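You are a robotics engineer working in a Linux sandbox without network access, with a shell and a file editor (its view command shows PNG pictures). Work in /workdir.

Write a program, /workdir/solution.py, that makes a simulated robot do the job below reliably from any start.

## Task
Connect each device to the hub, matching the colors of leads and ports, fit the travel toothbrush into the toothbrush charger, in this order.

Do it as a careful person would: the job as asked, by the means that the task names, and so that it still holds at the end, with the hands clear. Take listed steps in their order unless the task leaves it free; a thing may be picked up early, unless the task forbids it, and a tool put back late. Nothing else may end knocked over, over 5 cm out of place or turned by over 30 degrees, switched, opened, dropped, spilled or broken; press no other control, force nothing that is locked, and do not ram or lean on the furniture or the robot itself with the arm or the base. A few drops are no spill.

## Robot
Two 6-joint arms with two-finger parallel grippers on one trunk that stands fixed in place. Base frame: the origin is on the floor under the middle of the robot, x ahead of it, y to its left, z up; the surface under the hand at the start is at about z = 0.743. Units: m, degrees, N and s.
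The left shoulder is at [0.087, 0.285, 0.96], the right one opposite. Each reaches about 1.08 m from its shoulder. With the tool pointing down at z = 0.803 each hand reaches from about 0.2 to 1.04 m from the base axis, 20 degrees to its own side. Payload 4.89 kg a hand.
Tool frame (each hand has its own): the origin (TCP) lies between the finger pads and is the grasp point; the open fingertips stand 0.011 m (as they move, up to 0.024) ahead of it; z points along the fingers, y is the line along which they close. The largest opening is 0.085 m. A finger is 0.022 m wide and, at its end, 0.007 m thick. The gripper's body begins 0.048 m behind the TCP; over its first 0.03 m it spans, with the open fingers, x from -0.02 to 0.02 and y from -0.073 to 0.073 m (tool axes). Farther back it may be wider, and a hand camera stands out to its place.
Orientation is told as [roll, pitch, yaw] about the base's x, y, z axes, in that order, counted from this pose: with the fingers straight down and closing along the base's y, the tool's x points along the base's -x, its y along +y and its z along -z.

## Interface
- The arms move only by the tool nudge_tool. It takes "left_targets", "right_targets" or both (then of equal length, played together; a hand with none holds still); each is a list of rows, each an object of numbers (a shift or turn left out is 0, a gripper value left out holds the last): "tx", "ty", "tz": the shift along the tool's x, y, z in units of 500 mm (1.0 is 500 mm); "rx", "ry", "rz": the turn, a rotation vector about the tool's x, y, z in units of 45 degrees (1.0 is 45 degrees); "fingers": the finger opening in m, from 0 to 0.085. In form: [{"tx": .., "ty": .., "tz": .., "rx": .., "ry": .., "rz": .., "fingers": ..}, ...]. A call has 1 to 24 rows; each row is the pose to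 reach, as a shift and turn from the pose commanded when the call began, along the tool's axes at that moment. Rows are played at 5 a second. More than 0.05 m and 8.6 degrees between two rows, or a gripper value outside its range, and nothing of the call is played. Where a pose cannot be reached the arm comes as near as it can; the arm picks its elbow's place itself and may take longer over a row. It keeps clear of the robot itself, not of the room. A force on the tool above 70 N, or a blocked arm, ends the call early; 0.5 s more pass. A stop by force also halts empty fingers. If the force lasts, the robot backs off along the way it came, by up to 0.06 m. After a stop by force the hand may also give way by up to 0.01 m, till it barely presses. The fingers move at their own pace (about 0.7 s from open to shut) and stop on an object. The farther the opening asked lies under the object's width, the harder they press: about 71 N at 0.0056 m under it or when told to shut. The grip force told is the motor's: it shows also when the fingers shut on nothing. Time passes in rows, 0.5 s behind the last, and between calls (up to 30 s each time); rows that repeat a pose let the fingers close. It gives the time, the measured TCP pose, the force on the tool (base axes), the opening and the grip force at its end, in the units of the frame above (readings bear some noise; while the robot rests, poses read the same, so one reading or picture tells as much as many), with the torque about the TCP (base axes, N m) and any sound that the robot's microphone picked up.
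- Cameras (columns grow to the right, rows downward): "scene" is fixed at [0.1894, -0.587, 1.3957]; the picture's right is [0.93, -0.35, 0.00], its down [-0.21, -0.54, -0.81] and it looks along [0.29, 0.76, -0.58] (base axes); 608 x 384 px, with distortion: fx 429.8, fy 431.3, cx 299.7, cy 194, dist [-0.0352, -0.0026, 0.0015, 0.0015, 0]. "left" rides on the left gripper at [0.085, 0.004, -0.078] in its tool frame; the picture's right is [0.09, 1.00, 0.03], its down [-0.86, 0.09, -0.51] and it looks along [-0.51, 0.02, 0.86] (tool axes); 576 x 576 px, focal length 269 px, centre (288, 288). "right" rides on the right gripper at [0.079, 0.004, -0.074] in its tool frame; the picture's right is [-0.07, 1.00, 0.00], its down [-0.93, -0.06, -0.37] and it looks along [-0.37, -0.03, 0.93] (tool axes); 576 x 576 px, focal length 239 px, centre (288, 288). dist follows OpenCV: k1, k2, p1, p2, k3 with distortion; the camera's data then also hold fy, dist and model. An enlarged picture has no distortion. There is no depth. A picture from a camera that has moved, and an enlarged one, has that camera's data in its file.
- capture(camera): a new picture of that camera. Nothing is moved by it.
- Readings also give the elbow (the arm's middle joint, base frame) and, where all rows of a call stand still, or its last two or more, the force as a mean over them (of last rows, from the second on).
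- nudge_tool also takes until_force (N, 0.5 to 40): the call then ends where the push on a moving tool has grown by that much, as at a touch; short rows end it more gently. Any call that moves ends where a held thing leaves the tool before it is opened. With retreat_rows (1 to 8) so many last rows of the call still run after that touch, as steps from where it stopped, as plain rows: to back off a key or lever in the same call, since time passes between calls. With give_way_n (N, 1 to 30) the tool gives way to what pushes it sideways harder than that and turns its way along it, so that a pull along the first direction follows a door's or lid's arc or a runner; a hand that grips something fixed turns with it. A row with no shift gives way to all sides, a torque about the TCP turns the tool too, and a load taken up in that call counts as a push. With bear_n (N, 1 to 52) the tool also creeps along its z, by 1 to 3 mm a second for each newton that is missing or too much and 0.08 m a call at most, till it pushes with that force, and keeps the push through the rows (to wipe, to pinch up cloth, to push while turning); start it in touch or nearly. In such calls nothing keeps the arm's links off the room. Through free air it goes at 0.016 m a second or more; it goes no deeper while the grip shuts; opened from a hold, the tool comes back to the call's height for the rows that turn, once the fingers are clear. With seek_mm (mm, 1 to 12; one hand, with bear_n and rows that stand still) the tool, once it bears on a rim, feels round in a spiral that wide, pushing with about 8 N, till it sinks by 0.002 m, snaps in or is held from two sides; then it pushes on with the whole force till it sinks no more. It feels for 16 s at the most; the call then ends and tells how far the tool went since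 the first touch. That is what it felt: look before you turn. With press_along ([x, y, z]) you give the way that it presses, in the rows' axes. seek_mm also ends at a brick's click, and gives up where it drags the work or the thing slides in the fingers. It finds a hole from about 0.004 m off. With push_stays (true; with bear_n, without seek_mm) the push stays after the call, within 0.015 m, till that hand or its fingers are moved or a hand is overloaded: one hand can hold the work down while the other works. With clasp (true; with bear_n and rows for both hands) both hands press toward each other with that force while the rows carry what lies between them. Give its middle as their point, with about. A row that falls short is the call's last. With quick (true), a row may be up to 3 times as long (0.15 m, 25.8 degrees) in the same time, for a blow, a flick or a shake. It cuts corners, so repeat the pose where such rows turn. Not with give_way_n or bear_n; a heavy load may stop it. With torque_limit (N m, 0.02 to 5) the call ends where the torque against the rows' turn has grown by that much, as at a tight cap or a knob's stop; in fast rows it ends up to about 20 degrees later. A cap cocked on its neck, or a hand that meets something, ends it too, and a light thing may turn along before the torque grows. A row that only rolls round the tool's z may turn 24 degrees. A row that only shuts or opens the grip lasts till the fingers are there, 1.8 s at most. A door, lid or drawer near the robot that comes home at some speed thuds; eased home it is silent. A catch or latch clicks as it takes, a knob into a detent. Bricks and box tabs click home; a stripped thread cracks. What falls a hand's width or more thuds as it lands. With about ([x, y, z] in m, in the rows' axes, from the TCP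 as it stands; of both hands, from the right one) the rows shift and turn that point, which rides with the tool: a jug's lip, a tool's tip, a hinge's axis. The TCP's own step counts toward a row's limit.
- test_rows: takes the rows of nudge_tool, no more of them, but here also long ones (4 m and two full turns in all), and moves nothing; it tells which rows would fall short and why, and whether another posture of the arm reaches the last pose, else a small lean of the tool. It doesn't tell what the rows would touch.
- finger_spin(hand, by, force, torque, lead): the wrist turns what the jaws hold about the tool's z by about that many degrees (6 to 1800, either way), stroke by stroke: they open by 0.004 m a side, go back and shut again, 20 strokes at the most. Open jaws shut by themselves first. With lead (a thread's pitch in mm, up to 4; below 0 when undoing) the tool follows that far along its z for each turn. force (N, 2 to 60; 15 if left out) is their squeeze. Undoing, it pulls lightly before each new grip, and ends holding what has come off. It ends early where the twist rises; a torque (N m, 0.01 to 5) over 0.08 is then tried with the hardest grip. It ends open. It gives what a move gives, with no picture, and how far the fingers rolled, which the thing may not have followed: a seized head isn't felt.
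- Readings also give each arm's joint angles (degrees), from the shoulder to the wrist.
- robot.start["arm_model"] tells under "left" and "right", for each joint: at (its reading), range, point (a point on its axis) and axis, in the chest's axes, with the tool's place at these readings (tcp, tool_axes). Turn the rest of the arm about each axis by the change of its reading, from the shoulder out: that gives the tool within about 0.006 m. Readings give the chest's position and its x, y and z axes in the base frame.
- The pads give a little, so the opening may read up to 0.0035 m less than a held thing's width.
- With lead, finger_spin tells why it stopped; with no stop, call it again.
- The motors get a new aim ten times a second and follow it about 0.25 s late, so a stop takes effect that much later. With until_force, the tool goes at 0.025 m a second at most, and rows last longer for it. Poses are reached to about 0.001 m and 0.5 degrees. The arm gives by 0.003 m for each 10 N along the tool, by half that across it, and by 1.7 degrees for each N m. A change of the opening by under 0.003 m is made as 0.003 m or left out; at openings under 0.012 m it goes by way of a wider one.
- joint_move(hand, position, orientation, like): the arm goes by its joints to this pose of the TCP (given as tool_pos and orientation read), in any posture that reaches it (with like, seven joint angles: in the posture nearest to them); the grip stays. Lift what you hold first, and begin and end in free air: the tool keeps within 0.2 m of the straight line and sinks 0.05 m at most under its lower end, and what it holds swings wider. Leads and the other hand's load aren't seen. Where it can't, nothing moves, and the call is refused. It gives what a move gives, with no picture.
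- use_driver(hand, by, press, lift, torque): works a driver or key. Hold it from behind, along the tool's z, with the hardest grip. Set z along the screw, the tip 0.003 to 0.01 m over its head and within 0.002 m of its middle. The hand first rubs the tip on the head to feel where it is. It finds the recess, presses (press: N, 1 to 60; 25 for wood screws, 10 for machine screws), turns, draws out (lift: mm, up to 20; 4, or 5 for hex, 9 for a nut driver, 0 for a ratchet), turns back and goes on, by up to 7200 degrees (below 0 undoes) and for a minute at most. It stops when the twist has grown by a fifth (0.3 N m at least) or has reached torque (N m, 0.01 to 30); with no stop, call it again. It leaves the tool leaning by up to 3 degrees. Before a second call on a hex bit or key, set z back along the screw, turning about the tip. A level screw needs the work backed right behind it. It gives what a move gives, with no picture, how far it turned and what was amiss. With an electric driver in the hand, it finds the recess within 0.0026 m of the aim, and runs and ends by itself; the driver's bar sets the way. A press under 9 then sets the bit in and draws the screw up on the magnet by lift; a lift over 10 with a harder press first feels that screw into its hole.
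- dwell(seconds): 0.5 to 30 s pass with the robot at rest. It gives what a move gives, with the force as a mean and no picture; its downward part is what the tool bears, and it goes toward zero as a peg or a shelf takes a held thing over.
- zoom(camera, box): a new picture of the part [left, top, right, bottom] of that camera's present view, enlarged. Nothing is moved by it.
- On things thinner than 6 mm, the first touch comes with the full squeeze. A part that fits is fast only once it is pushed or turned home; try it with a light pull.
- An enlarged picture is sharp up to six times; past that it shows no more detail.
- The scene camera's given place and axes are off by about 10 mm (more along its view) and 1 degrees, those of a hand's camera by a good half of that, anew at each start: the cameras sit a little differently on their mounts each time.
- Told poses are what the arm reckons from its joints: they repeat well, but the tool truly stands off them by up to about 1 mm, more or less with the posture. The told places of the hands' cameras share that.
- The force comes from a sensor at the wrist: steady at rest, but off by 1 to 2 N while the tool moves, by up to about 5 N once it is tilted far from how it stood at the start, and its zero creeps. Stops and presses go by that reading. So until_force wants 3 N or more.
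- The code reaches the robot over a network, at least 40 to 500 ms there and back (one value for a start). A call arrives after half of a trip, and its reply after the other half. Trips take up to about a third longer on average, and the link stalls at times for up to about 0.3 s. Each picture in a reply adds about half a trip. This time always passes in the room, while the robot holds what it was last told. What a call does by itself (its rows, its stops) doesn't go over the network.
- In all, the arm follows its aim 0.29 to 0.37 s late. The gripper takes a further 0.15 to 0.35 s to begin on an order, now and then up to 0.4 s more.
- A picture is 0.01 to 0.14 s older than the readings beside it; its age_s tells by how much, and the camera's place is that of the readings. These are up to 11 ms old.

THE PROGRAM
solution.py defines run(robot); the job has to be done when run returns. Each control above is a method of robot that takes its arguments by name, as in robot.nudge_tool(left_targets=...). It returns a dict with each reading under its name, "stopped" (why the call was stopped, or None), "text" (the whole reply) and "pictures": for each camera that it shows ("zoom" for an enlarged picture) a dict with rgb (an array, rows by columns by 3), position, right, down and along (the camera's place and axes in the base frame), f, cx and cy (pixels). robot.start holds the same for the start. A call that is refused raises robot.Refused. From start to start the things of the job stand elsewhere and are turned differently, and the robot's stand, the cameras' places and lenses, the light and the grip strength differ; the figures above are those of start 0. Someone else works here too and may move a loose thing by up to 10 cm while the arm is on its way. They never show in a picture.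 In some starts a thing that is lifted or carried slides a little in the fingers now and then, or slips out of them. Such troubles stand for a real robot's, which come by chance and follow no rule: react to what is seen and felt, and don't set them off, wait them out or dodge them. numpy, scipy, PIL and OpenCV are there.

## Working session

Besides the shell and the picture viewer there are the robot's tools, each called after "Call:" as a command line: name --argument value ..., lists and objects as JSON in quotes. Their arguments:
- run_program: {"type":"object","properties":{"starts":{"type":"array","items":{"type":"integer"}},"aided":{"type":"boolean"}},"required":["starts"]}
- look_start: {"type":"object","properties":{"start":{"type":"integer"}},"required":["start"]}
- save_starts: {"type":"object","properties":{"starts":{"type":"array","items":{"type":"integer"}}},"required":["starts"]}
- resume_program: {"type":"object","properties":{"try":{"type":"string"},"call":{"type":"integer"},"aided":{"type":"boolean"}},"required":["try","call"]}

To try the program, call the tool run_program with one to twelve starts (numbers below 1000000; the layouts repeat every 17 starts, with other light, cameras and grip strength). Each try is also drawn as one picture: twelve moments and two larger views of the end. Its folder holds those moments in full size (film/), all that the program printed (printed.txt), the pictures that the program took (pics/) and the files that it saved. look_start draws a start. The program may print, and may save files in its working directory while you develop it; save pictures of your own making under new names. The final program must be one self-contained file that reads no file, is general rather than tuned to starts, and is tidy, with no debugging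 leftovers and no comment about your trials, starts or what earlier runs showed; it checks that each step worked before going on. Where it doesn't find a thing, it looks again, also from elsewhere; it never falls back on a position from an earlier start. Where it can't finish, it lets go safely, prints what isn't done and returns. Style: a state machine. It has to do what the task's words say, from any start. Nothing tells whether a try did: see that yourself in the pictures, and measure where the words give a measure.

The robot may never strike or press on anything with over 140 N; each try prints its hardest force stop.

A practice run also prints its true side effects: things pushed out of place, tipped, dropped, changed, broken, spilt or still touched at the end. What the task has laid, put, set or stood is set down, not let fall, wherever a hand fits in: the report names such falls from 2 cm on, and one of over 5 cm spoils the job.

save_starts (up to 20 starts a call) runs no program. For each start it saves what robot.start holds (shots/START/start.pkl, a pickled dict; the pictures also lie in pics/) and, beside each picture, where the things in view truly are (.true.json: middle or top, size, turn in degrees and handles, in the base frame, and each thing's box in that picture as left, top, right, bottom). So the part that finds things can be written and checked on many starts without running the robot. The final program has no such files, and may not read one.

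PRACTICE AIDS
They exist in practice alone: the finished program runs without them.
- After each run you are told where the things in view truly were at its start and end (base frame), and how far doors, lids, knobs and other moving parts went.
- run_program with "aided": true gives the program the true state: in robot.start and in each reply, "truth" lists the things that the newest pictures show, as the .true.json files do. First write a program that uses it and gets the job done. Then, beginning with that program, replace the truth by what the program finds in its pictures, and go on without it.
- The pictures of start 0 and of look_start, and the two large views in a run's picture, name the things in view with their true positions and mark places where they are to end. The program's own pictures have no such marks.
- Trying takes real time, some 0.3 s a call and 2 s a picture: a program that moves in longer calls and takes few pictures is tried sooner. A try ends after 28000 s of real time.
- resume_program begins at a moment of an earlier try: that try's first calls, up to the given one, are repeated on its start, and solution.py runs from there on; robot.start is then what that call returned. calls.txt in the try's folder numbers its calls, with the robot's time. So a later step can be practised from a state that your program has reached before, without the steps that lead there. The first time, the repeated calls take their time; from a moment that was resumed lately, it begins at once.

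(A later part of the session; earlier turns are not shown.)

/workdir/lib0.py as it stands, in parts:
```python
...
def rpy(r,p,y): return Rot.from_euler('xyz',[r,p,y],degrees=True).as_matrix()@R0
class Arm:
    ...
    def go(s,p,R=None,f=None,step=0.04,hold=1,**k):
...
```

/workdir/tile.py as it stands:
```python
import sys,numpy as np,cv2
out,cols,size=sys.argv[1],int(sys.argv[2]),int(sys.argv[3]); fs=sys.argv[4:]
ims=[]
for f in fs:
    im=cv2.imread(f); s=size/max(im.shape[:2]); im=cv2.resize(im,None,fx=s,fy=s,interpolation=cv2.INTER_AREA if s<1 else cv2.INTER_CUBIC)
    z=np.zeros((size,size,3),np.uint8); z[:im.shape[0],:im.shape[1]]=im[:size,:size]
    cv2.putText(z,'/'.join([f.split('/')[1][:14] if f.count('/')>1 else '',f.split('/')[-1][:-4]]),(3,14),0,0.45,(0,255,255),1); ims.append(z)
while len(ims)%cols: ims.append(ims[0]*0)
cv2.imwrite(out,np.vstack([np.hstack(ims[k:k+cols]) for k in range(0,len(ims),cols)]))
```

View /workdir/v/sc.png

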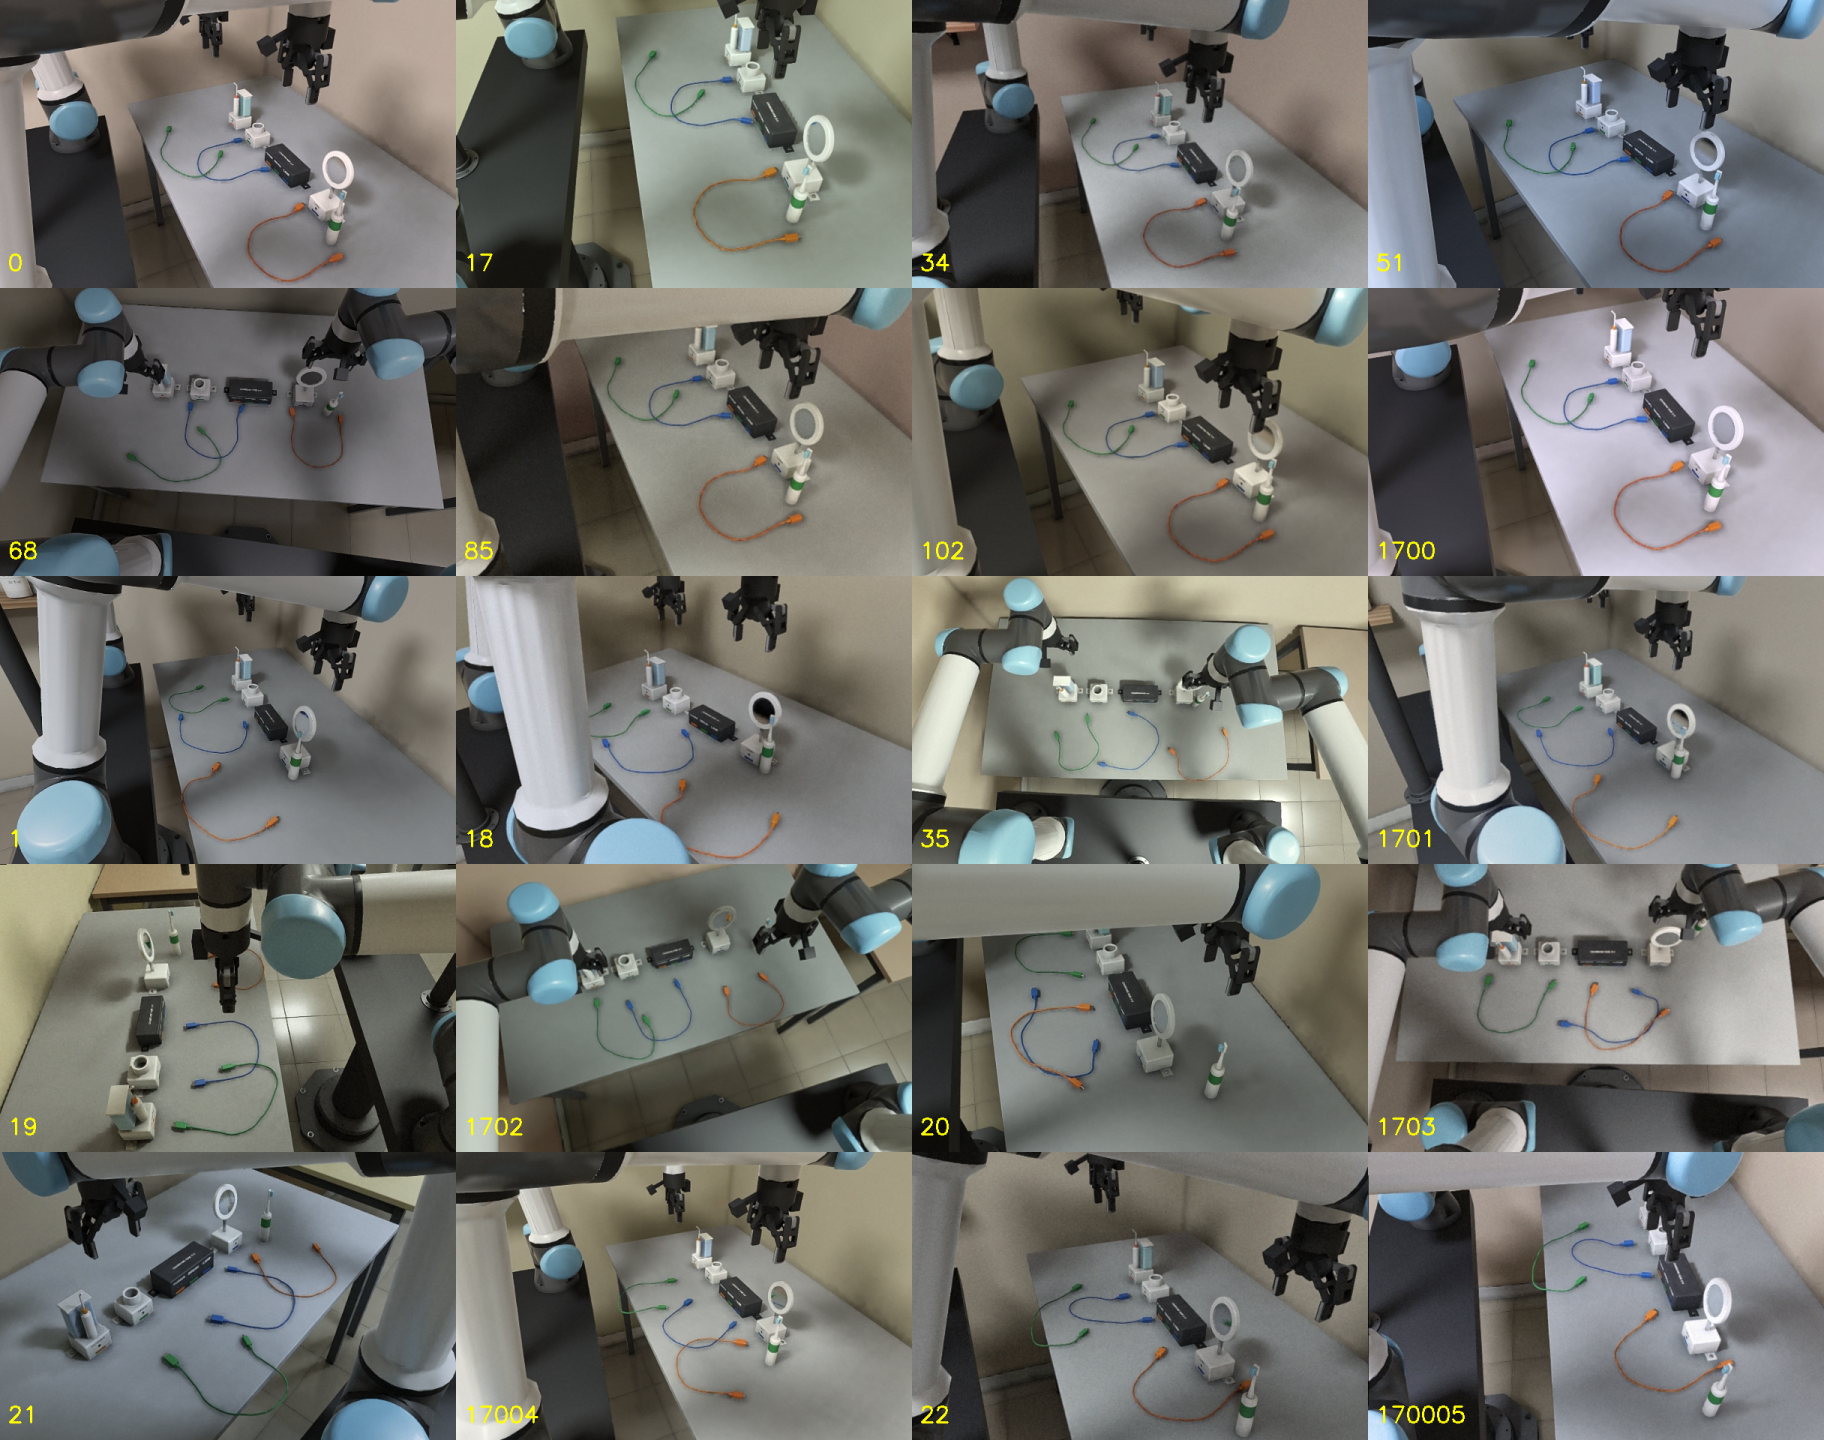

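```bash
cd /workdir; cat >> lib0.py <<'E'
class Eye:
    def __init__(s,arm):
        s.arm=arm; pic=arm.r.start['pictures'][arm.side]
        s.t=arm.R.T@(pic['position']-arm.p); s.C=arm.R.T@np.stack([pic['right'],pic['down'],pic['along']],1); s.f=pic['f']
    def px(s,P):
        a=s.arm; d=(a.R@s.C).T@(np.asarray(P)-a.p-a.R@s.t); return 288+s.f*d[:2]/d[2], d[2]
    def zoom(s,P,r):
        uv,z=s.px(P); half=int(np.clip(r*s.f/z,48,288))
        u,v=np.clip(np.round(uv),half,576-half).astype(int).tolist()
        return s.arm.r.zoom(camera=s.arm.side,box=[u-half,v-half,u+half,v+half])['pictures']['zoom']
    def pose(s,P,dist,el,az,off=12,roll=0):
        # camera looks at P from elevation el, heading az; P appears 'off' degrees from the tool z axis toward the fingers
        el_,az_=np.radians([el,az]); d=np.array([np.cos(el_)*np.cos(az_),np.cos(el_)*np.sin(az_),-np.sin(el_)])
        R=Rot.from_rotvec(d*np.radians(roll)).as_matrix()@rpy(0,-(90-el-off),az)
        return np.asarray(P)-d*dist-R@s.t,R
E
cat lib0.py > solution.py; cat >> solution.py <<'E'
def run(robot):
    T={t['name']:t for t in robot.start['truth']}
    L=Arm(robot,'left'); R=Arm(robot,'right'); EL=Eye(L); ER=Eye(R)
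    c=np.array(T['toothbrush charger']['top']); ya=T['toothbrush charger']['yaw']+90
    n=np.array([np.cos(np.radians(ya)),np.sin(np.radians(ya)),0]); l=np.array([-n[1],n[0],0])
    port=c-0.027*n+[0,0,-0.028]; hub=port-0.135*l
    L.go([0.45,0.22,1.08],rpy(0,0,0),hold=2); R.go([0.45,-0.22,1.08],rpy(0,0,0),hold=2)
    robot.capture(camera='left'); robot.capture(camera='right')
    for A,E,O,y in [(L,EL,R,-0.45),(R,ER,L,0.5)]:
        O.go([O.p[0],O.p[1],1.05]); O.go([0.45,y,1.08],rpy(0,0,0))
        for dist,el,az,off,roll in [(0.3,50,0,15,0),(0.2,45,0,20,0),(0.2,45,25,15,0),(0.2,45,-25,15,0),(0.22,55,0,10,35),(0.22,55,0,10,-35),(0.2,55,0,-10,0),(0.22,60,0,30,0),(0.16,35,0,10,0)]:
            A.go(*E.pose(hub,dist,el,az+ya,off,roll),hold=3)
            E.zoom(hub,0.075)
        for P in ([port,port+0.1*l] if A is L else [port,port-0.29*l]):
            for dist,el,az,off in [(0.2,45,20,15),(0.2,45,-20,15),(0.17,40,0,20)]:
                A.go(*E.pose(P,dist,el,az+ya,off),hold=3)
                E.zoom(P,0.045)
        A.go(A.p+[-0.05,0,0.1])
        if A is L:
          for nme in ['green flat plug','green round plug']:
            if nme not in T: continue
            P=np.array(T[nme]['centre']); y0=T[nme]['yaw']+90
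            for dist,el,az,off in [(0.17,89,0,5),(0.17,50,0,20),(0.17,55,50,20),(0.17,55,-50,20)]:
                A.go(*E.pose(P,dist,el,az+y0,off),hold=3)
                E.zoom(P,0.04)
E
```

```text
(no output)
```

Call:
run_program --starts '[3,6,16]' --aided true

```text
start 3: the program ran to its end; ended at 123 s after 86 calls; force stops 2, the hardest at 151 N; side effects: none; picture: runs/005_start3/film.png
truly, at the start (base frame, m): green lead middle [0.374, 0.365, 0.733]; green flat plug middle [0.487, 0.441, 0.737], turned -107.0 degrees; green round plug middle [0.481, 0.228, 0.737], turned -120.0 degrees; orange lead middle [0.342, 0.025, 0.734]; orange flat plug middle [0.476, 0.09, 0.737], turned -111.0 degrees; orange round plug middle [0.411, -0.14, 0.737], turned -140.0 degrees; blue lead middle [0.36, -0.018, 0.733]; blue flat plug middle [0.356, 0.179, 0.737], turned -6.0 degrees; blue round plug middle [0.473, -0.046, 0.737], turned -21.0 degrees; travel toothbrush middle [0.689, -0.238, 0.815], turned -97.0 degrees; toothbrush charger top [0.583, 0.244, 0.777], turned -88.0 degrees
truly, at the end (base frame, m): green lead middle [0.374, 0.365, 0.733]; green flat plug middle [0.487, 0.441, 0.737], turned -107.0 degrees; green round plug middle [0.481, 0.228, 0.737], turned -120.0 degrees; orange lead middle [0.342, 0.025, 0.734]; orange flat plug middle [0.476, 0.09, 0.737], turned -111.0 degrees; orange round plug middle [0.411, -0.14, 0.737], turned -140.0 degrees; blue lead middle [0.36, -0.018, 0.733]; blue flat plug middle [0.356, 0.179, 0.737], turned -6.0 degrees; blue round plug middle [0.473, -0.046, 0.737], turned -21.0 degrees; travel toothbrush middle [0.689, -0.238, 0.815], turned -97.0 degrees; toothbrush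 charger top [0.583, 0.244, 0.777], turned -88.0 degrees

start 6: the program ran to its end; ended at 122 s after 86 calls; force stops 1, the hardest at 186 N; side effects: none; picture: runs/005_start6/film.png
truly, at the start (base frame, m): green lead middle [0.363, 0.319, 0.75]; green flat plug middle [0.498, 0.395, 0.754], turned -88.0 degrees; green round plug middle [0.453, 0.193, 0.754], turned -113.0 degrees; orange lead middle [0.299, -0.14, 0.747]; orange flat plug middle [0.381, 0.017, 0.754], turned -55.0 degrees; orange round plug middle [0.421, -0.203, 0.754], turned -70.0 degrees; blue lead middle [0.36, -0.043, 0.751]; blue flat plug middle [0.43, 0.098, 0.754], turned -52.0 degrees; blue round plug middle [0.501, -0.143, 0.754], turned -85.0 degrees; travel toothbrush middle [0.766, -0.231, 0.829], turned -112.0 degrees; toothbrush charger top [0.613, 0.184, 0.793], turned -84.0 degrees
truly, at the end (base frame, m): green lead middle [0.363, 0.319, 0.75]; green flat plug middle [0.498, 0.395, 0.754], turned -88.0 degrees; green round plug middle [0.453, 0.193, 0.754], turned -113.0 degrees; orange lead middle [0.299, -0.14, 0.747]; orange flat plug middle [0.381, 0.017, 0.754], turned -55.0 degrees; orange round plug middle [0.421, -0.203, 0.754], turned -70.0 degrees; blue lead middle [0.36, -0.043, 0.751]; blue flat plug middle [0.43, 0.098, 0.754], turned -52.0 degrees; blue round plug middle [0.501, -0.143, 0.754], turned -85.0 degrees; travel toothbrush middle [0.766, -0.231, 0.829], turned -112.0 degrees; toothbrush charger top [0.613, 0.184, 0.793], turned -84.0 degrees

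start 16: the program ran to its end; ended at 139 s after 86 calls; force stops 1, the hardest at 307 N; side effects: none; picture: runs/005_start16/film.png
truly, at the start (base frame, m): green lead middle [0.344, 0.272, 0.733]; green flat plug middle [0.486, 0.33, 0.738], turned -101.0 degrees; green round plug middle [0.412, 0.133, 0.738], turned -124.0 degrees; orange lead middle [0.319, -0.321, 0.733]; orange flat plug middle [0.412, -0.281, 0.738], turned -136.0 degrees; orange round plug middle [0.444, -0.439, 0.738], turned -113.0 degrees; blue lead middle [0.299, -0.021, 0.733]; blue flat plug middle [0.414, 0.092, 0.738], turned -68.0 degrees; blue round plug middle [0.421, -0.083, 0.738], turned -84.0 degrees; travel toothbrush middle [0.589, -0.395, 0.821], turned -91.0 degrees; toothbrush charger top [0.555, 0.117, 0.78], turned -92.0 degrees
truly, at the end (base frame, m): green lead middle [0.344, 0.272, 0.733]; green flat plug middle [0.486, 0.33, 0.738], turned -101.0 degrees; green round plug middle [0.412, 0.133, 0.738], turned -124.0 degrees; orange lead middle [0.319, -0.321, 0.733]; orange flat plug middle [0.412, -0.281, 0.738], turned -136.0 degrees; blue lead middle [0.299, -0.021, 0.733]; blue flat plug middle [0.414, 0.092, 0.738], turned -68.0 degrees; blue round plug middle [0.421, -0.083, 0.738], turned -84.0 degrees; travel toothbrush middle [0.589, -0.395, 0.821], turned -91.0 degrees; toothbrush charger top [0.555, 0.117, 0.78], turned -92.0 degrees
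```

```bash
cd /workdir; grep -v -E "s (nudge_tool|zoom|capture)$" runs/005_start*/calls.txt; python3 tile.py v/t.png 7 260 $(ls runs/005_start16/pics/*_zoom.png | head -42)
```

```text
(no output)
```

View /workdir/v/t.png

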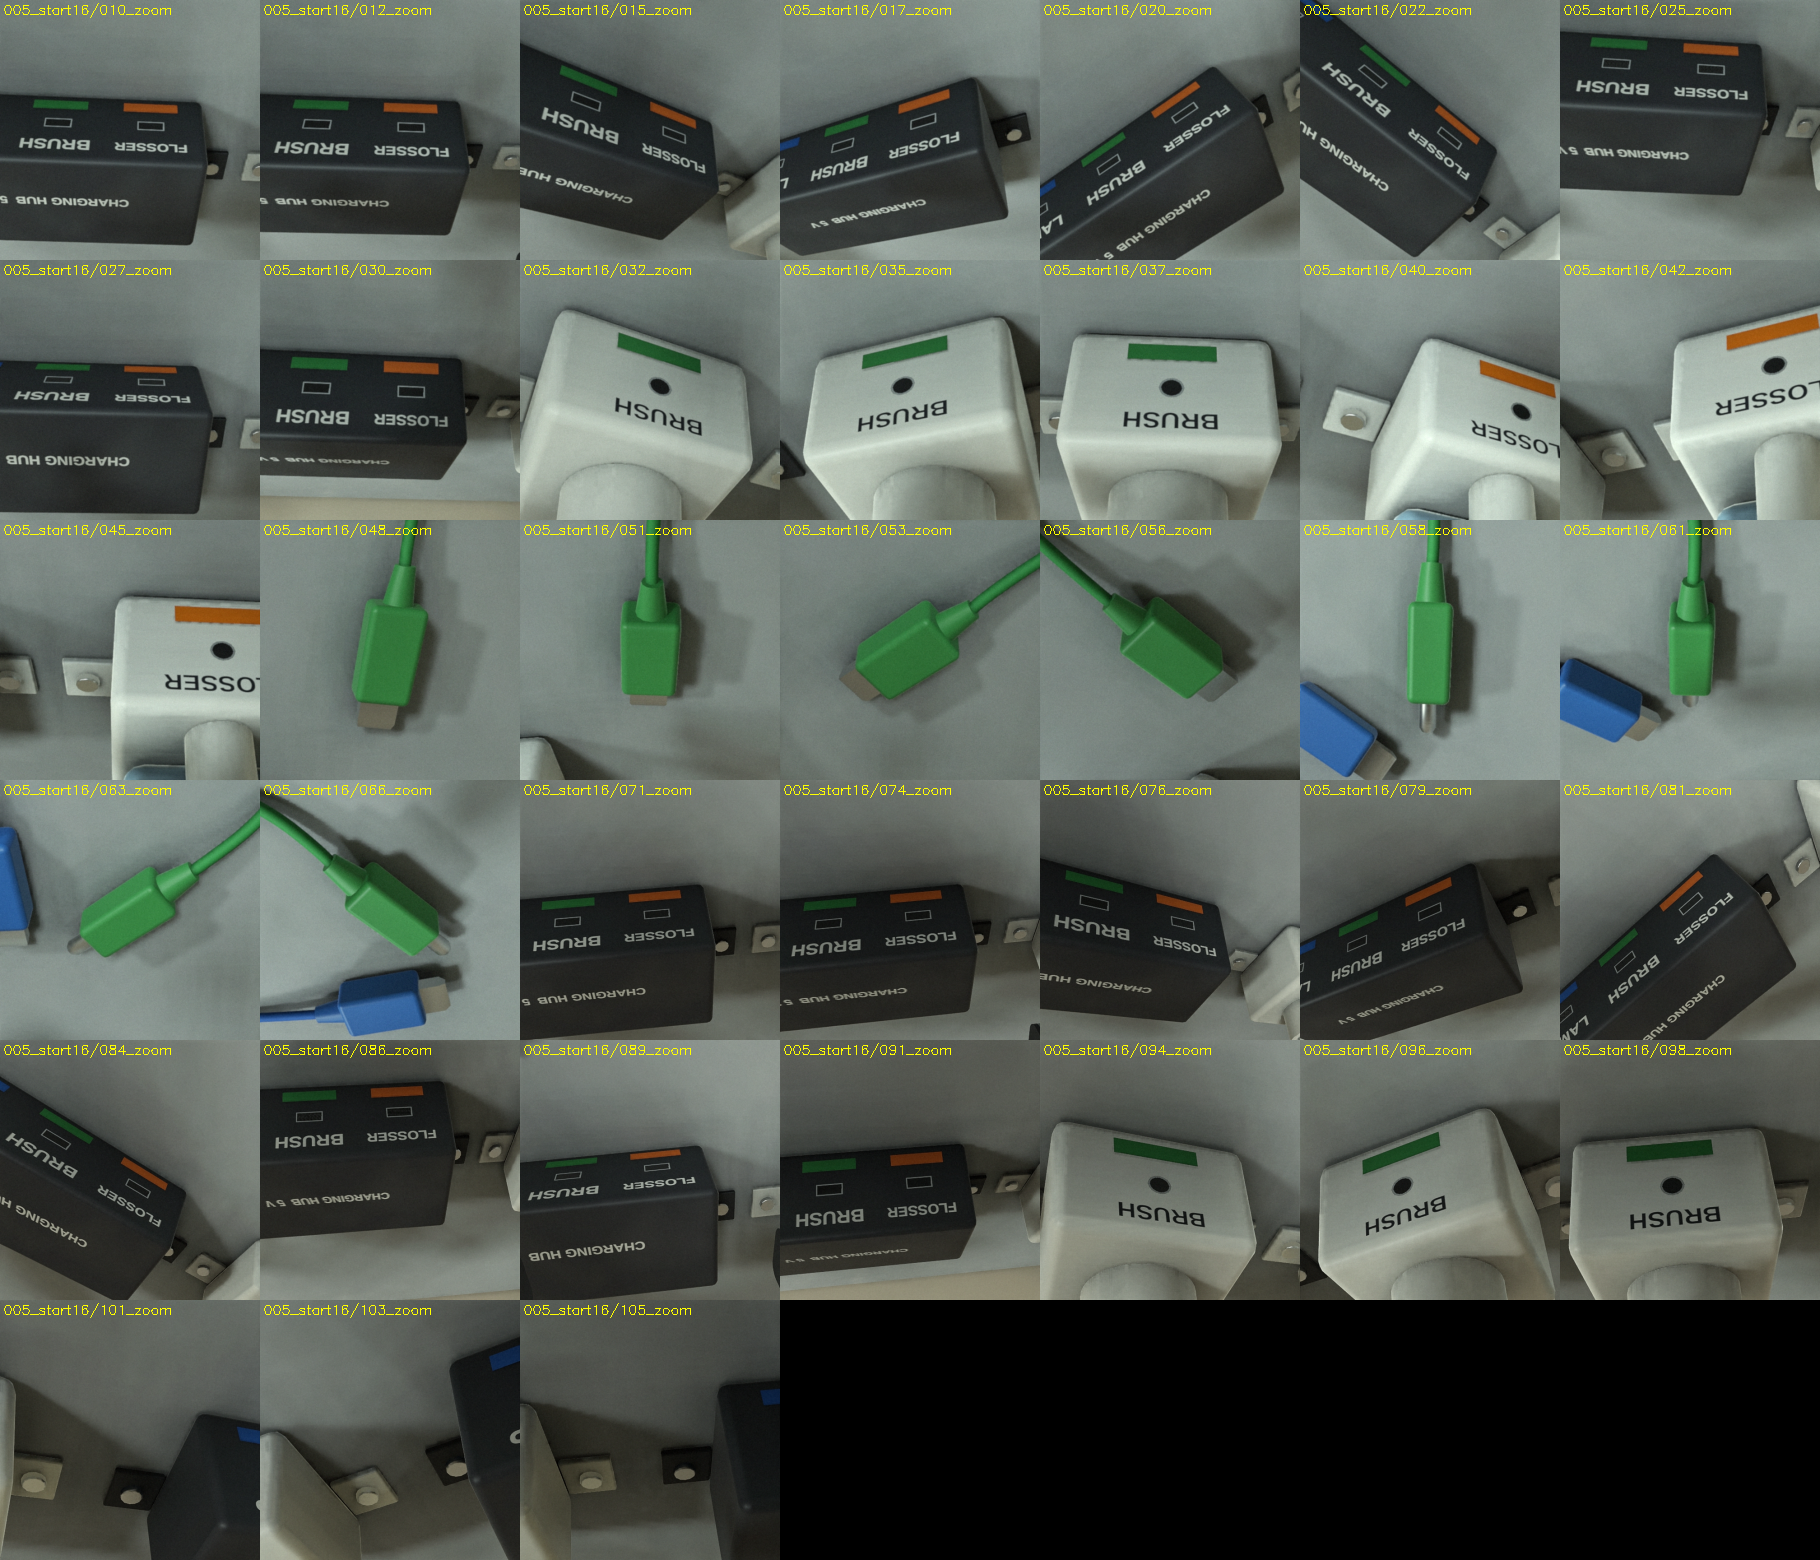

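View /workdir/runs/005_start16/film.png

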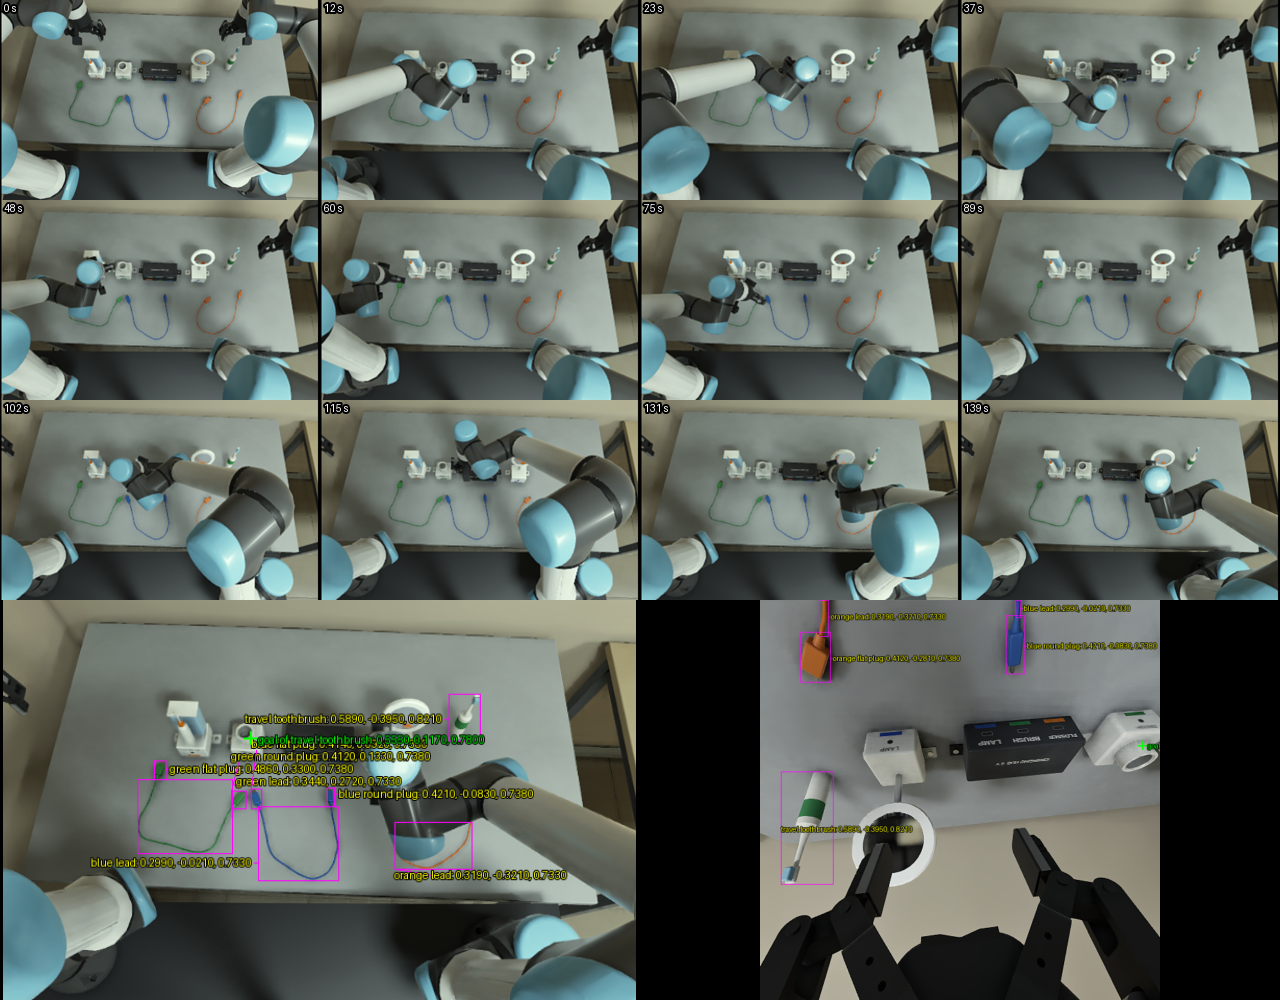

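```bash
cd /workdir; cat > an1.py <<'E'
import pickle,numpy as np,cv2,json,glob,os
def balance(rgb):
    x=rgb.astype(np.float32)
    s=x[::4,::4].reshape(-1,3); s=s[(s.min(1)>35)&(s.max(1)<250)]
    g=np.ones(3,np.float32)
    for lim in (0.35,0.18,0.10):
        t=s*g; k=(np.ptp(t,axis=1)/t.max(1))<lim
        if k.sum()<100: break
        m=np.median(s[k]/s[k].mean(1,keepdims=True),0); g=1/m
    return x*g,g
if __name__=='__main__':
  st={c:[] for c in ['green','orange','blue']}
  for d in sorted(glob.glob('shots/*'),key=lambda s:int(s[6:])):
    s=pickle.load(open(d+'/start.pkl','rb'))
    for c in ['left','right']:
        x,g=balance(s['pictures'][c]['rgb']); hsv=cv2.cvtColor(x/255,cv2.COLOR_RGB2HSV)
        for t in json.load(open(f'{d}/pics/000_{c}.true.json'))['things']:
            if 'plug' in t['name'] and 'box' in t:
                l,tp,r,b=t['box']; h=hsv[tp:b,l:r].reshape(-1,3)
                if len(h)<150: continue
                h=h[h[:,2]>0.12]; h=h[np.argsort(-h[:,1]*h[:,2])[:len(h)//5]]
                if len(h): st[t['name'].split()[0]].append([*np.median(h,0),*g])
  for c,v in st.items():
    print(c,len(v)); print(np.round(np.percentile(v,[0,3,10,50,90,97,100],axis=0),2))
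E
python3 an1.py
```

```text
green 90
[[122.     0.3    0.32   0.93   0.93   0.91]
 [125.53   0.37   0.36   0.95   0.94   0.93]
 [126.94   0.42   0.39   0.97   0.97   0.94]
 [132.39   0.49   0.5    1.02   0.99   0.99]
 [136.66   0.55   0.63   1.07   1.03   1.04]
 [139.08   0.57   0.73   1.09   1.03   1.06]
 [141.65   0.6    0.87   1.1    1.05   1.06]]
orange 85
[[13.19  0.37  0.29  0.93  0.93  0.91]
 [17.71  0.54  0.38  0.97  0.94  0.93]
 [20.47  0.63  0.53  0.97  0.96  0.95]
 [24.51  0.72  0.71  1.01  1.    0.99]
 [28.16  0.79  0.85  1.06  1.03  1.04]
 [29.91  0.8   1.    1.09  1.04  1.06]
 [38.92  0.81  1.06  1.1   1.04  1.08]]
blue 114
[[213.26   0.46   0.4    0.93   0.93   0.91]
 [214.58   0.52   0.46   0.95   0.94   0.93]
 [216.11   0.58   0.49   0.97   0.96   0.94]
 [218.77   0.67   0.6    1.01   0.99   1.  ]
 [221.4    0.71   0.73   1.07   1.03   1.04]
 [222.36   0.72   0.88   1.1    1.04   1.06]
 [224.13   0.76   0.97   1.1    1.05   1.08]]
```

```bash
cd /workdir; ls; cat > an2.py <<'E'
import pickle,numpy as np,cv2,json,glob,os,sys
from an1 import balance
from scipy.optimize import least_squares
from scipy.spatial.transform import Rotation as Rot
from scipy import ndimage as ndi
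np.set_printoptions(precision=2,suppress=True,linewidth=170)
HUE={'orange':24,'green':132,'blue':219}
def load(f):
    d=json.load(open(f[:-4]+'.json')); d['rgb']=cv2.imread(f)[:,:,::-1]; d['C']=np.array([d['right'],d['down'],d['along']]).T; d['p']=np.array(d['position']); return d
def mask(x,c):
    hsv=cv2.cvtColor(cv2.GaussianBlur(x,(0,0),1)/255,cv2.COLOR_RGB2HSV)
    dh=np.abs((hsv[...,0]-HUE[c]+180)%360-180)
    return (dh<25)&(hsv[...,1]>(0.3 if c=='green' else 0.42))&(hsv[...,2]*hsv[...,1]>0.06)
def chroma(x,c):
    r,g,b=x[...,0],x[...,1],x[...,2]
    return {'orange':r-b,'green':g-(r+b)/2,'blue':b-r}[c]
def quad(d,c):
    x,_=balance(d['rgb']); m=mask(x,c).astype(np.uint8)
    cs,_=cv2.findContours(m,cv2.RETR_EXTERNAL,cv2.CHAIN_APPROX_NONE)
    out=[]
    for k in cs:
        if cv2.contourArea(k)<500 or k.min()<3 or k.max()>572: continue
        q=cv2.approxPolyN(k,4,ensure_convex=True)[0].astype(float) if hasattr(cv2,'approxPolyN') else None
        if cv2.contourArea(k)<0.85*cv2.contourArea(q.astype(np.float32)): continue
        lines=[];cen=q.mean(0)
        for i in range(4):
            a,b=q[i],q[(i+1)%4]; t=(b-a)/np.linalg.norm(b-a); n=np.array([-t[1],t[0]]); n*=np.sign(n@(a-cen))
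            P=a+np.linspace(0.25,0.75,15)[:,None]*(b-a); s=np.linspace(-4,4,33)
            S=P[:,None]+s[None,:,None]*n
            v=np.stack([ndi.map_coordinates(x[...,j],[S[...,1],S[...,0]],order=1) for j in range(3)],-1)
            vi=v[:,:3].mean((0,1)); vo=v[:,-3:].mean((0,1)); w=((v-vo)@(vi-vo))/((vi-vo)@(vi-vo))
            off=w.mean(1)*8.25-4.125
            E=P+off[:,None]*n; l=cv2.fitLine(E.astype(np.float32),cv2.DIST_L2,0,.01,.01).ravel()
            lines.append(np.cross([l[2],l[3],1],[l[2]+l[0]*50,l[3]+l[1]*50,1]))
        Q=np.array([np.cross(lines[i-1],lines[i]) for i in range(4)]); Q=Q[:,:2]/Q[:,2:]
        # order by projecting on plane x=const
        r=(d['C']@np.c_[(Q+0.5-[d['cx'],d['cy']])/d['f'],np.ones(4)].T).T; yz=r[:,1:]/r[:,:1]
        o=np.argsort(yz[:,0]); a=o[:2][np.argsort(yz[o[:2],1])]; b=o[2:][np.argsort(yz[o[2:],1])]
        out.append((np.linalg.norm(cen-288),Q[[*a,*b]]+0.5))
    return min(out,key=lambda t:t[0])[1] if out else None
def tri(obs):
    A=np.zeros((3,3));b=np.zeros(3)
    for d,uv in obs:
        r=d['C']@np.r_[(uv-[d['cx'],d['cy']])/d['f'],1]; r/=np.linalg.norm(r); M=np.eye(3)-np.outer(r,r); A+=M;b+=M@d['p']
    return np.linalg.solve(A,b)
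def ba(obs,usef=False):
    keys=[k for k in obs if len(obs[k])>=2]
    X0=np.array([[tri([(d,q[j]) for d,q in obs[k]]) for j in range(4)] for k in keys])
    def res(x):
        X=x[7:].reshape(-1,4,3); dR=Rot.from_rotvec(x[3:6]).as_matrix(); r=[]
        for k,P in zip(keys,X):
            for d,q in obs[k]:
                c=(P-d['p']-d['C']@x[:3])@(d['C']@dR)
                r.append(((c[:,:2]*(1+x[6])-(q-[d['cx'],d['cy']])/d['f']*c[:,2:])*1000).ravel())
        return np.r_[np.concatenate(r),x[6]*(1 if usef else 1e6)]
    s=least_squares(res,np.r_[np.zeros(7),X0.ravel()],loss='soft_l1',f_scale=0.2,x_scale='jac')
    return s,dict(zip(keys,s.x[7:].reshape(-1,4,3)))
if __name__=='__main__':
  cal={}
  for st in [3,6,16]:
    fs=sorted(glob.glob(f'runs/005_start{st}/pics/*_zoom.png'))
    for side,ids in [('L',range(0,15)),('R',range(23,35))]:
        obs={}
        for j,i in enumerate(ids):
            d=load(fs[i])
            for c in (HUE if j<9 else ['green'] if j<12 else ['orange']):
                q=quad(d,c)
                if q is not None: obs.setdefault(('hub' if j<9 else 'dev',c),[]).append((d,q))
        for usef in (True,False):
            s,X=ba(obs,usef); print(st,side,'dt',s.x[:3]*1e3,'dr',np.degrees(s.x[3:6]),'f',round(s.x[6],4),'res',np.percentile(np.abs(s.fun),[50,90,100]))
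        cal[st,side]=s.x[:6]
        for k,P in X.items():
            u=P[2:].mean(0)-P[:2].mean(0)
            print('   ',k,len(obs[k]),P.mean(0)*1e3,'w %.2f h %.2f yaw %.2f'%(np.linalg.norm(u)*1e3,(P[[1,3],2].mean()-P[[0,2],2].mean())*1e3,np.degrees(np.arctan2(-u[0],u[1]))))
  pickle.dump(cal,open('cal.pkl','wb'))
E
python3 an2.py
```

```text
an1.py
lib0.py
mont.py
mont2.py
pics
runs
shots
solution.py
start0
tile.py
v
3 L dt [-1.56  1.92  4.15] dr [ 0.3  -0.15  0.02] f -0.0044 res [0.05 0.16 1.24]
3 L dt [-1.51  2.07  3.55] dr [ 0.35 -0.17  0.02] f -0.0 res [0.05 0.16 1.32]
    ('hub', 'orange') 9 [553.31 117.34 740.92] w 30.22 h 7.31 yaw 2.48
    ('hub', 'green') 9 [555.31  67.33 740.94] w 30.10 h 6.85 yaw 2.30
    ('dev', 'green') 3 [549.76 242.32 740.03] w 29.01 h 6.63 yaw 2.18
3 R dt [ -4.36   4.38 -10.73] dr [0.12 0.04 0.21] f -0.0021 res [0.11 0.25 0.45]
3 R dt [ -4.33   4.45 -11.07] dr [0.14 0.03 0.21] f -0.0 res [0.12 0.24 0.43]
    ('hub', 'orange') 9 [552.99 116.89 740.58] w 30.18 h 7.02 yaw 2.49
    ('hub', 'green') 9 [555.1   66.87 740.59] w 30.08 h 7.42 yaw 2.36
    ('dev', 'green') 3 [548.91 241.77 740.41] w 28.85 h 6.65 yaw 2.44
6 L dt [-1.54 -0.05 -5.22] dr [ 0.26 -0.26  0.3 ] f -0.0095 res [0.05 0.16 0.49]
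6 L dt [-1.45  0.35 -6.5 ] dr [ 0.4  -0.29  0.31] f -0.0 res [0.05 0.16 0.67]
    ('hub', 'orange') 9 [593.42  52.47 757.93] w 28.11 h 6.79 yaw 5.99
    ('hub', 'green') 9 [598.38   6.12 757.9 ] w 28.06 h 6.62 yaw 6.23
    ('dev', 'green') 3 [580.47 180.12 757.25] w 27.92 h 6.37 yaw 6.16
    ('dev', 'orange') 2 [566.6  309.52 757.42] w 27.88 h 6.48 yaw 6.15
6 R dt [ 1.15 -2.21  4.75] dr [-0.39  0.16  0.49] f 0.0072 res [0.07 0.18 0.38]
6 R dt [ 1.06 -2.43  5.86] dr [-0.46  0.19  0.48] f 0.0 res [0.07 0.19 0.34]
    ('hub', 'orange') 9 [594.05  52.47 757.47] w 28.16 h 6.86 yaw 6.02
    ('hub', 'green') 9 [599.07   6.05 757.29] w 28.16 h 6.84 yaw 6.22
    ('dev', 'green') 3 [580.34 180.14 757.47] w 27.78 h 6.28 yaw 6.14
16 L dt [ 0.68 -0.24 -1.41] dr [-0.12 -0.12  0.09] f -0.0032 res [0.05 0.16 0.55]
16 L dt [ 0.72 -0.13 -1.79] dr [-0.07 -0.13  0.1 ] f -0.0 res [0.05 0.16 0.62]
    ('hub', 'orange') 9 [515.71  -4.87 742.02] w 31.01 h 7.58 yaw -2.10
    ('hub', 'green') 9 [513.83 -56.   742.09] w 30.79 h 7.36 yaw -2.18
    ('dev', 'green') 3 [519.83 118.93 742.24] w 30.65 h 7.21 yaw -2.20
16 R dt [  6.83  -4.93 -10.55] dr [-0.3   0.21  0.05] f 0.0014 res [0.09 0.23 0.44]
16 R dt [  6.82  -5.   -10.38] dr [-0.32  0.22  0.05] f 0.0 res [0.09 0.22 0.43]
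    ('hub', 'orange') 9 [515.46  -4.82 742.79] w 30.76 h 7.54 yaw -2.17
    ('hub', 'green') 9 [513.61 -55.78 742.77] w 30.68 h 7.06 yaw -1.99
    ('dev', 'green') 3 [519.31 119.07 743.37] w 30.47 h 6.93 yaw -1.92
```

```bash
cd /workdir; cat > an3.py <<'E'
from an2 import *
cal=pickle.load(open('cal.pkl','rb'))
def fix(d,x):
    d=dict(d); d['p']=d['p']+d['C']@x[:3]; d['C']=d['C']@Rot.from_rotvec(x[3:]).as_matrix(); return d
def rect(d,O,U,V,ur,vr,res,grid=0.005,lab=2):
    u=np.arange(*ur,res); v=np.arange(*vr,res)[::-1]
    P=O+u[None,:,None]*U+v[:,None,None]*V; c=(P-d['p'])@d['C']
    m=(c[...,:2]/c[...,2:]*d['f']+[d['cx']-.5,d['cy']-.5]).astype(np.float32)
    im=cv2.remap(np.ascontiguousarray(d['rgb'][:,:,::-1]),m[...,0],m[...,1],cv2.INTER_LINEAR)
    im=(255*(im/255.)**0.6).astype(np.uint8); o=im.copy()
    for k in range(-60,60):
        x=int(round((k*grid-ur[0])/res)); y=int(round((v[0]-k*grid)/res))
        cv2.line(o,(x,0),(x,2000),(0,0,255) if k==0 else (0,255,255),1); cv2.line(o,(0,y),(2000,y),(0,0,255) if k==0 else (0,255,255),1)
        if k%lab==0:
            for I in (im,o): cv2.putText(I,str(round(k*grid*1e3)),(x+2,12),0,.4,(0,0,255)); cv2.putText(I,str(round(k*grid*1e3)),(2,y-2),0,.4,(0,0,255))
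    return cv2.addWeighted(im,0.7,o,0.3,0)
if __name__=='__main__':
    fs=sorted(glob.glob('runs/005_start16/pics/*_zoom.png')); D=lambda i:fix(load(fs[i]),cal[16,'L'])
    a=np.radians(-2.15); n=np.array([np.cos(a),np.sin(a),0]); l=np.array([-n[1],n[0],0]); Z=np.array([0,0,1.])
    sh,sd=1.028,1.021
    A=rect(D(8),np.array([515.71,-4.87,742.02])/1e3,l*sh,Z*sh,(-.04,.04),(-.015,.045),1e-4*1.25)
    B=rect(D(11),np.array([519.83,118.93,742.24])/1e3,l*sd,Z*sd,(-.04,.04),(-.015,.045),1e-4*1.25)
    def pl(i,c,y,s,z):
        a=np.radians(y+90); n=np.array([np.cos(a),np.sin(a),0]); l=np.array([-n[1],n[0],0])
        return rect(D(i),np.array([*c,0.7319+z*s]),n*s,l*s,(-.04,.04),(-.015,.015),1e-4*1.25)
    C=np.vstack([pl(15,[0.486,0.33],-101,sh,z) for z in (0.0065,0.012)]); E=np.vstack([pl(19,[0.412,0.133],-124,sd,z) for z in (0.0065,0.012)])
    cv2.imwrite('v/t.png',np.vstack([np.hstack([A,B]),np.hstack([C,E])]))
E
python3 an3.py
```

```text
(no output)
```

View /workdir/v/t.png

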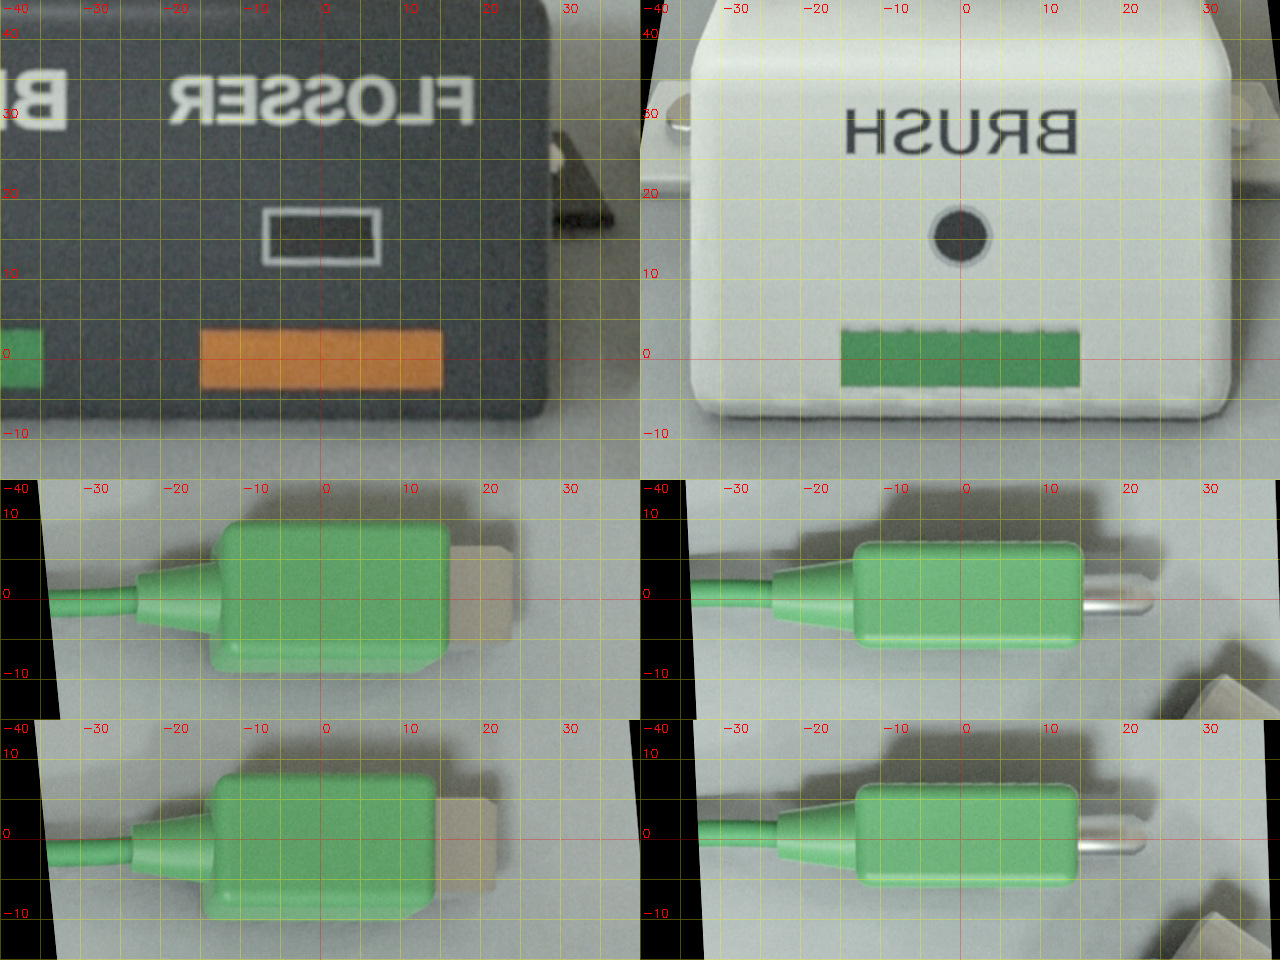

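```bash
cd /workdir; cat lib0.py > solution.py; cat >> solution.py <<'E'
def run(robot):
    T={t['name']:t for t in robot.start['truth']}
    L=Arm(robot,'left'); R=Arm(robot,'right'); EL=Eye(L); ER=Eye(R)
    c=np.array(T['toothbrush charger']['top']); ya=T['toothbrush charger']['yaw']+90
    n=np.array([np.cos(np.radians(ya)),np.sin(np.radians(ya)),0]); l=np.array([-n[1],n[0],0])
    fl=c+0.13*l+[0,0,0.05]; mi=c-0.37*l+[0,0,0.05]
    R.go([0.5,-0.5,1.1])
    for az in (0,-90):
        L.go(*EL.pose(fl,0.36,42,az+ya,35),hold=3); EL.zoom(fl,0.12); print(L.p)
    L.go([0.5,0.5,1.1],rpy(0,0,0))
    for az in (0,90):
        R.go(*ER.pose(mi,0.36,42,az+ya,35),hold=3); ER.zoom(mi,0.12); print(R.p)
        if az==0: ER.zoom(T['travel toothbrush']['centre'],0.11)
        if az==90: ER.zoom(c-0.09*l,0.12)
    R.go([0.55,-0.25,1.2],rpy(0,-65,90),hold=3)
    for y,f in [(0,0.085),(-90,0.085),(-90,0.032),(-90,0.013)]:
        L.go([0.55,0.3,1.03],rpy(0,0,y),f=f,hold=2); robot.dwell(seconds=1)
        ER.zoom([0.55,0.3,1.17],0.2); print(L.rep['text'])
        if y==0 or f==0.013: ER.zoom([0.55,0.3,1.06],0.05)
E
```

```text
(no output)
```

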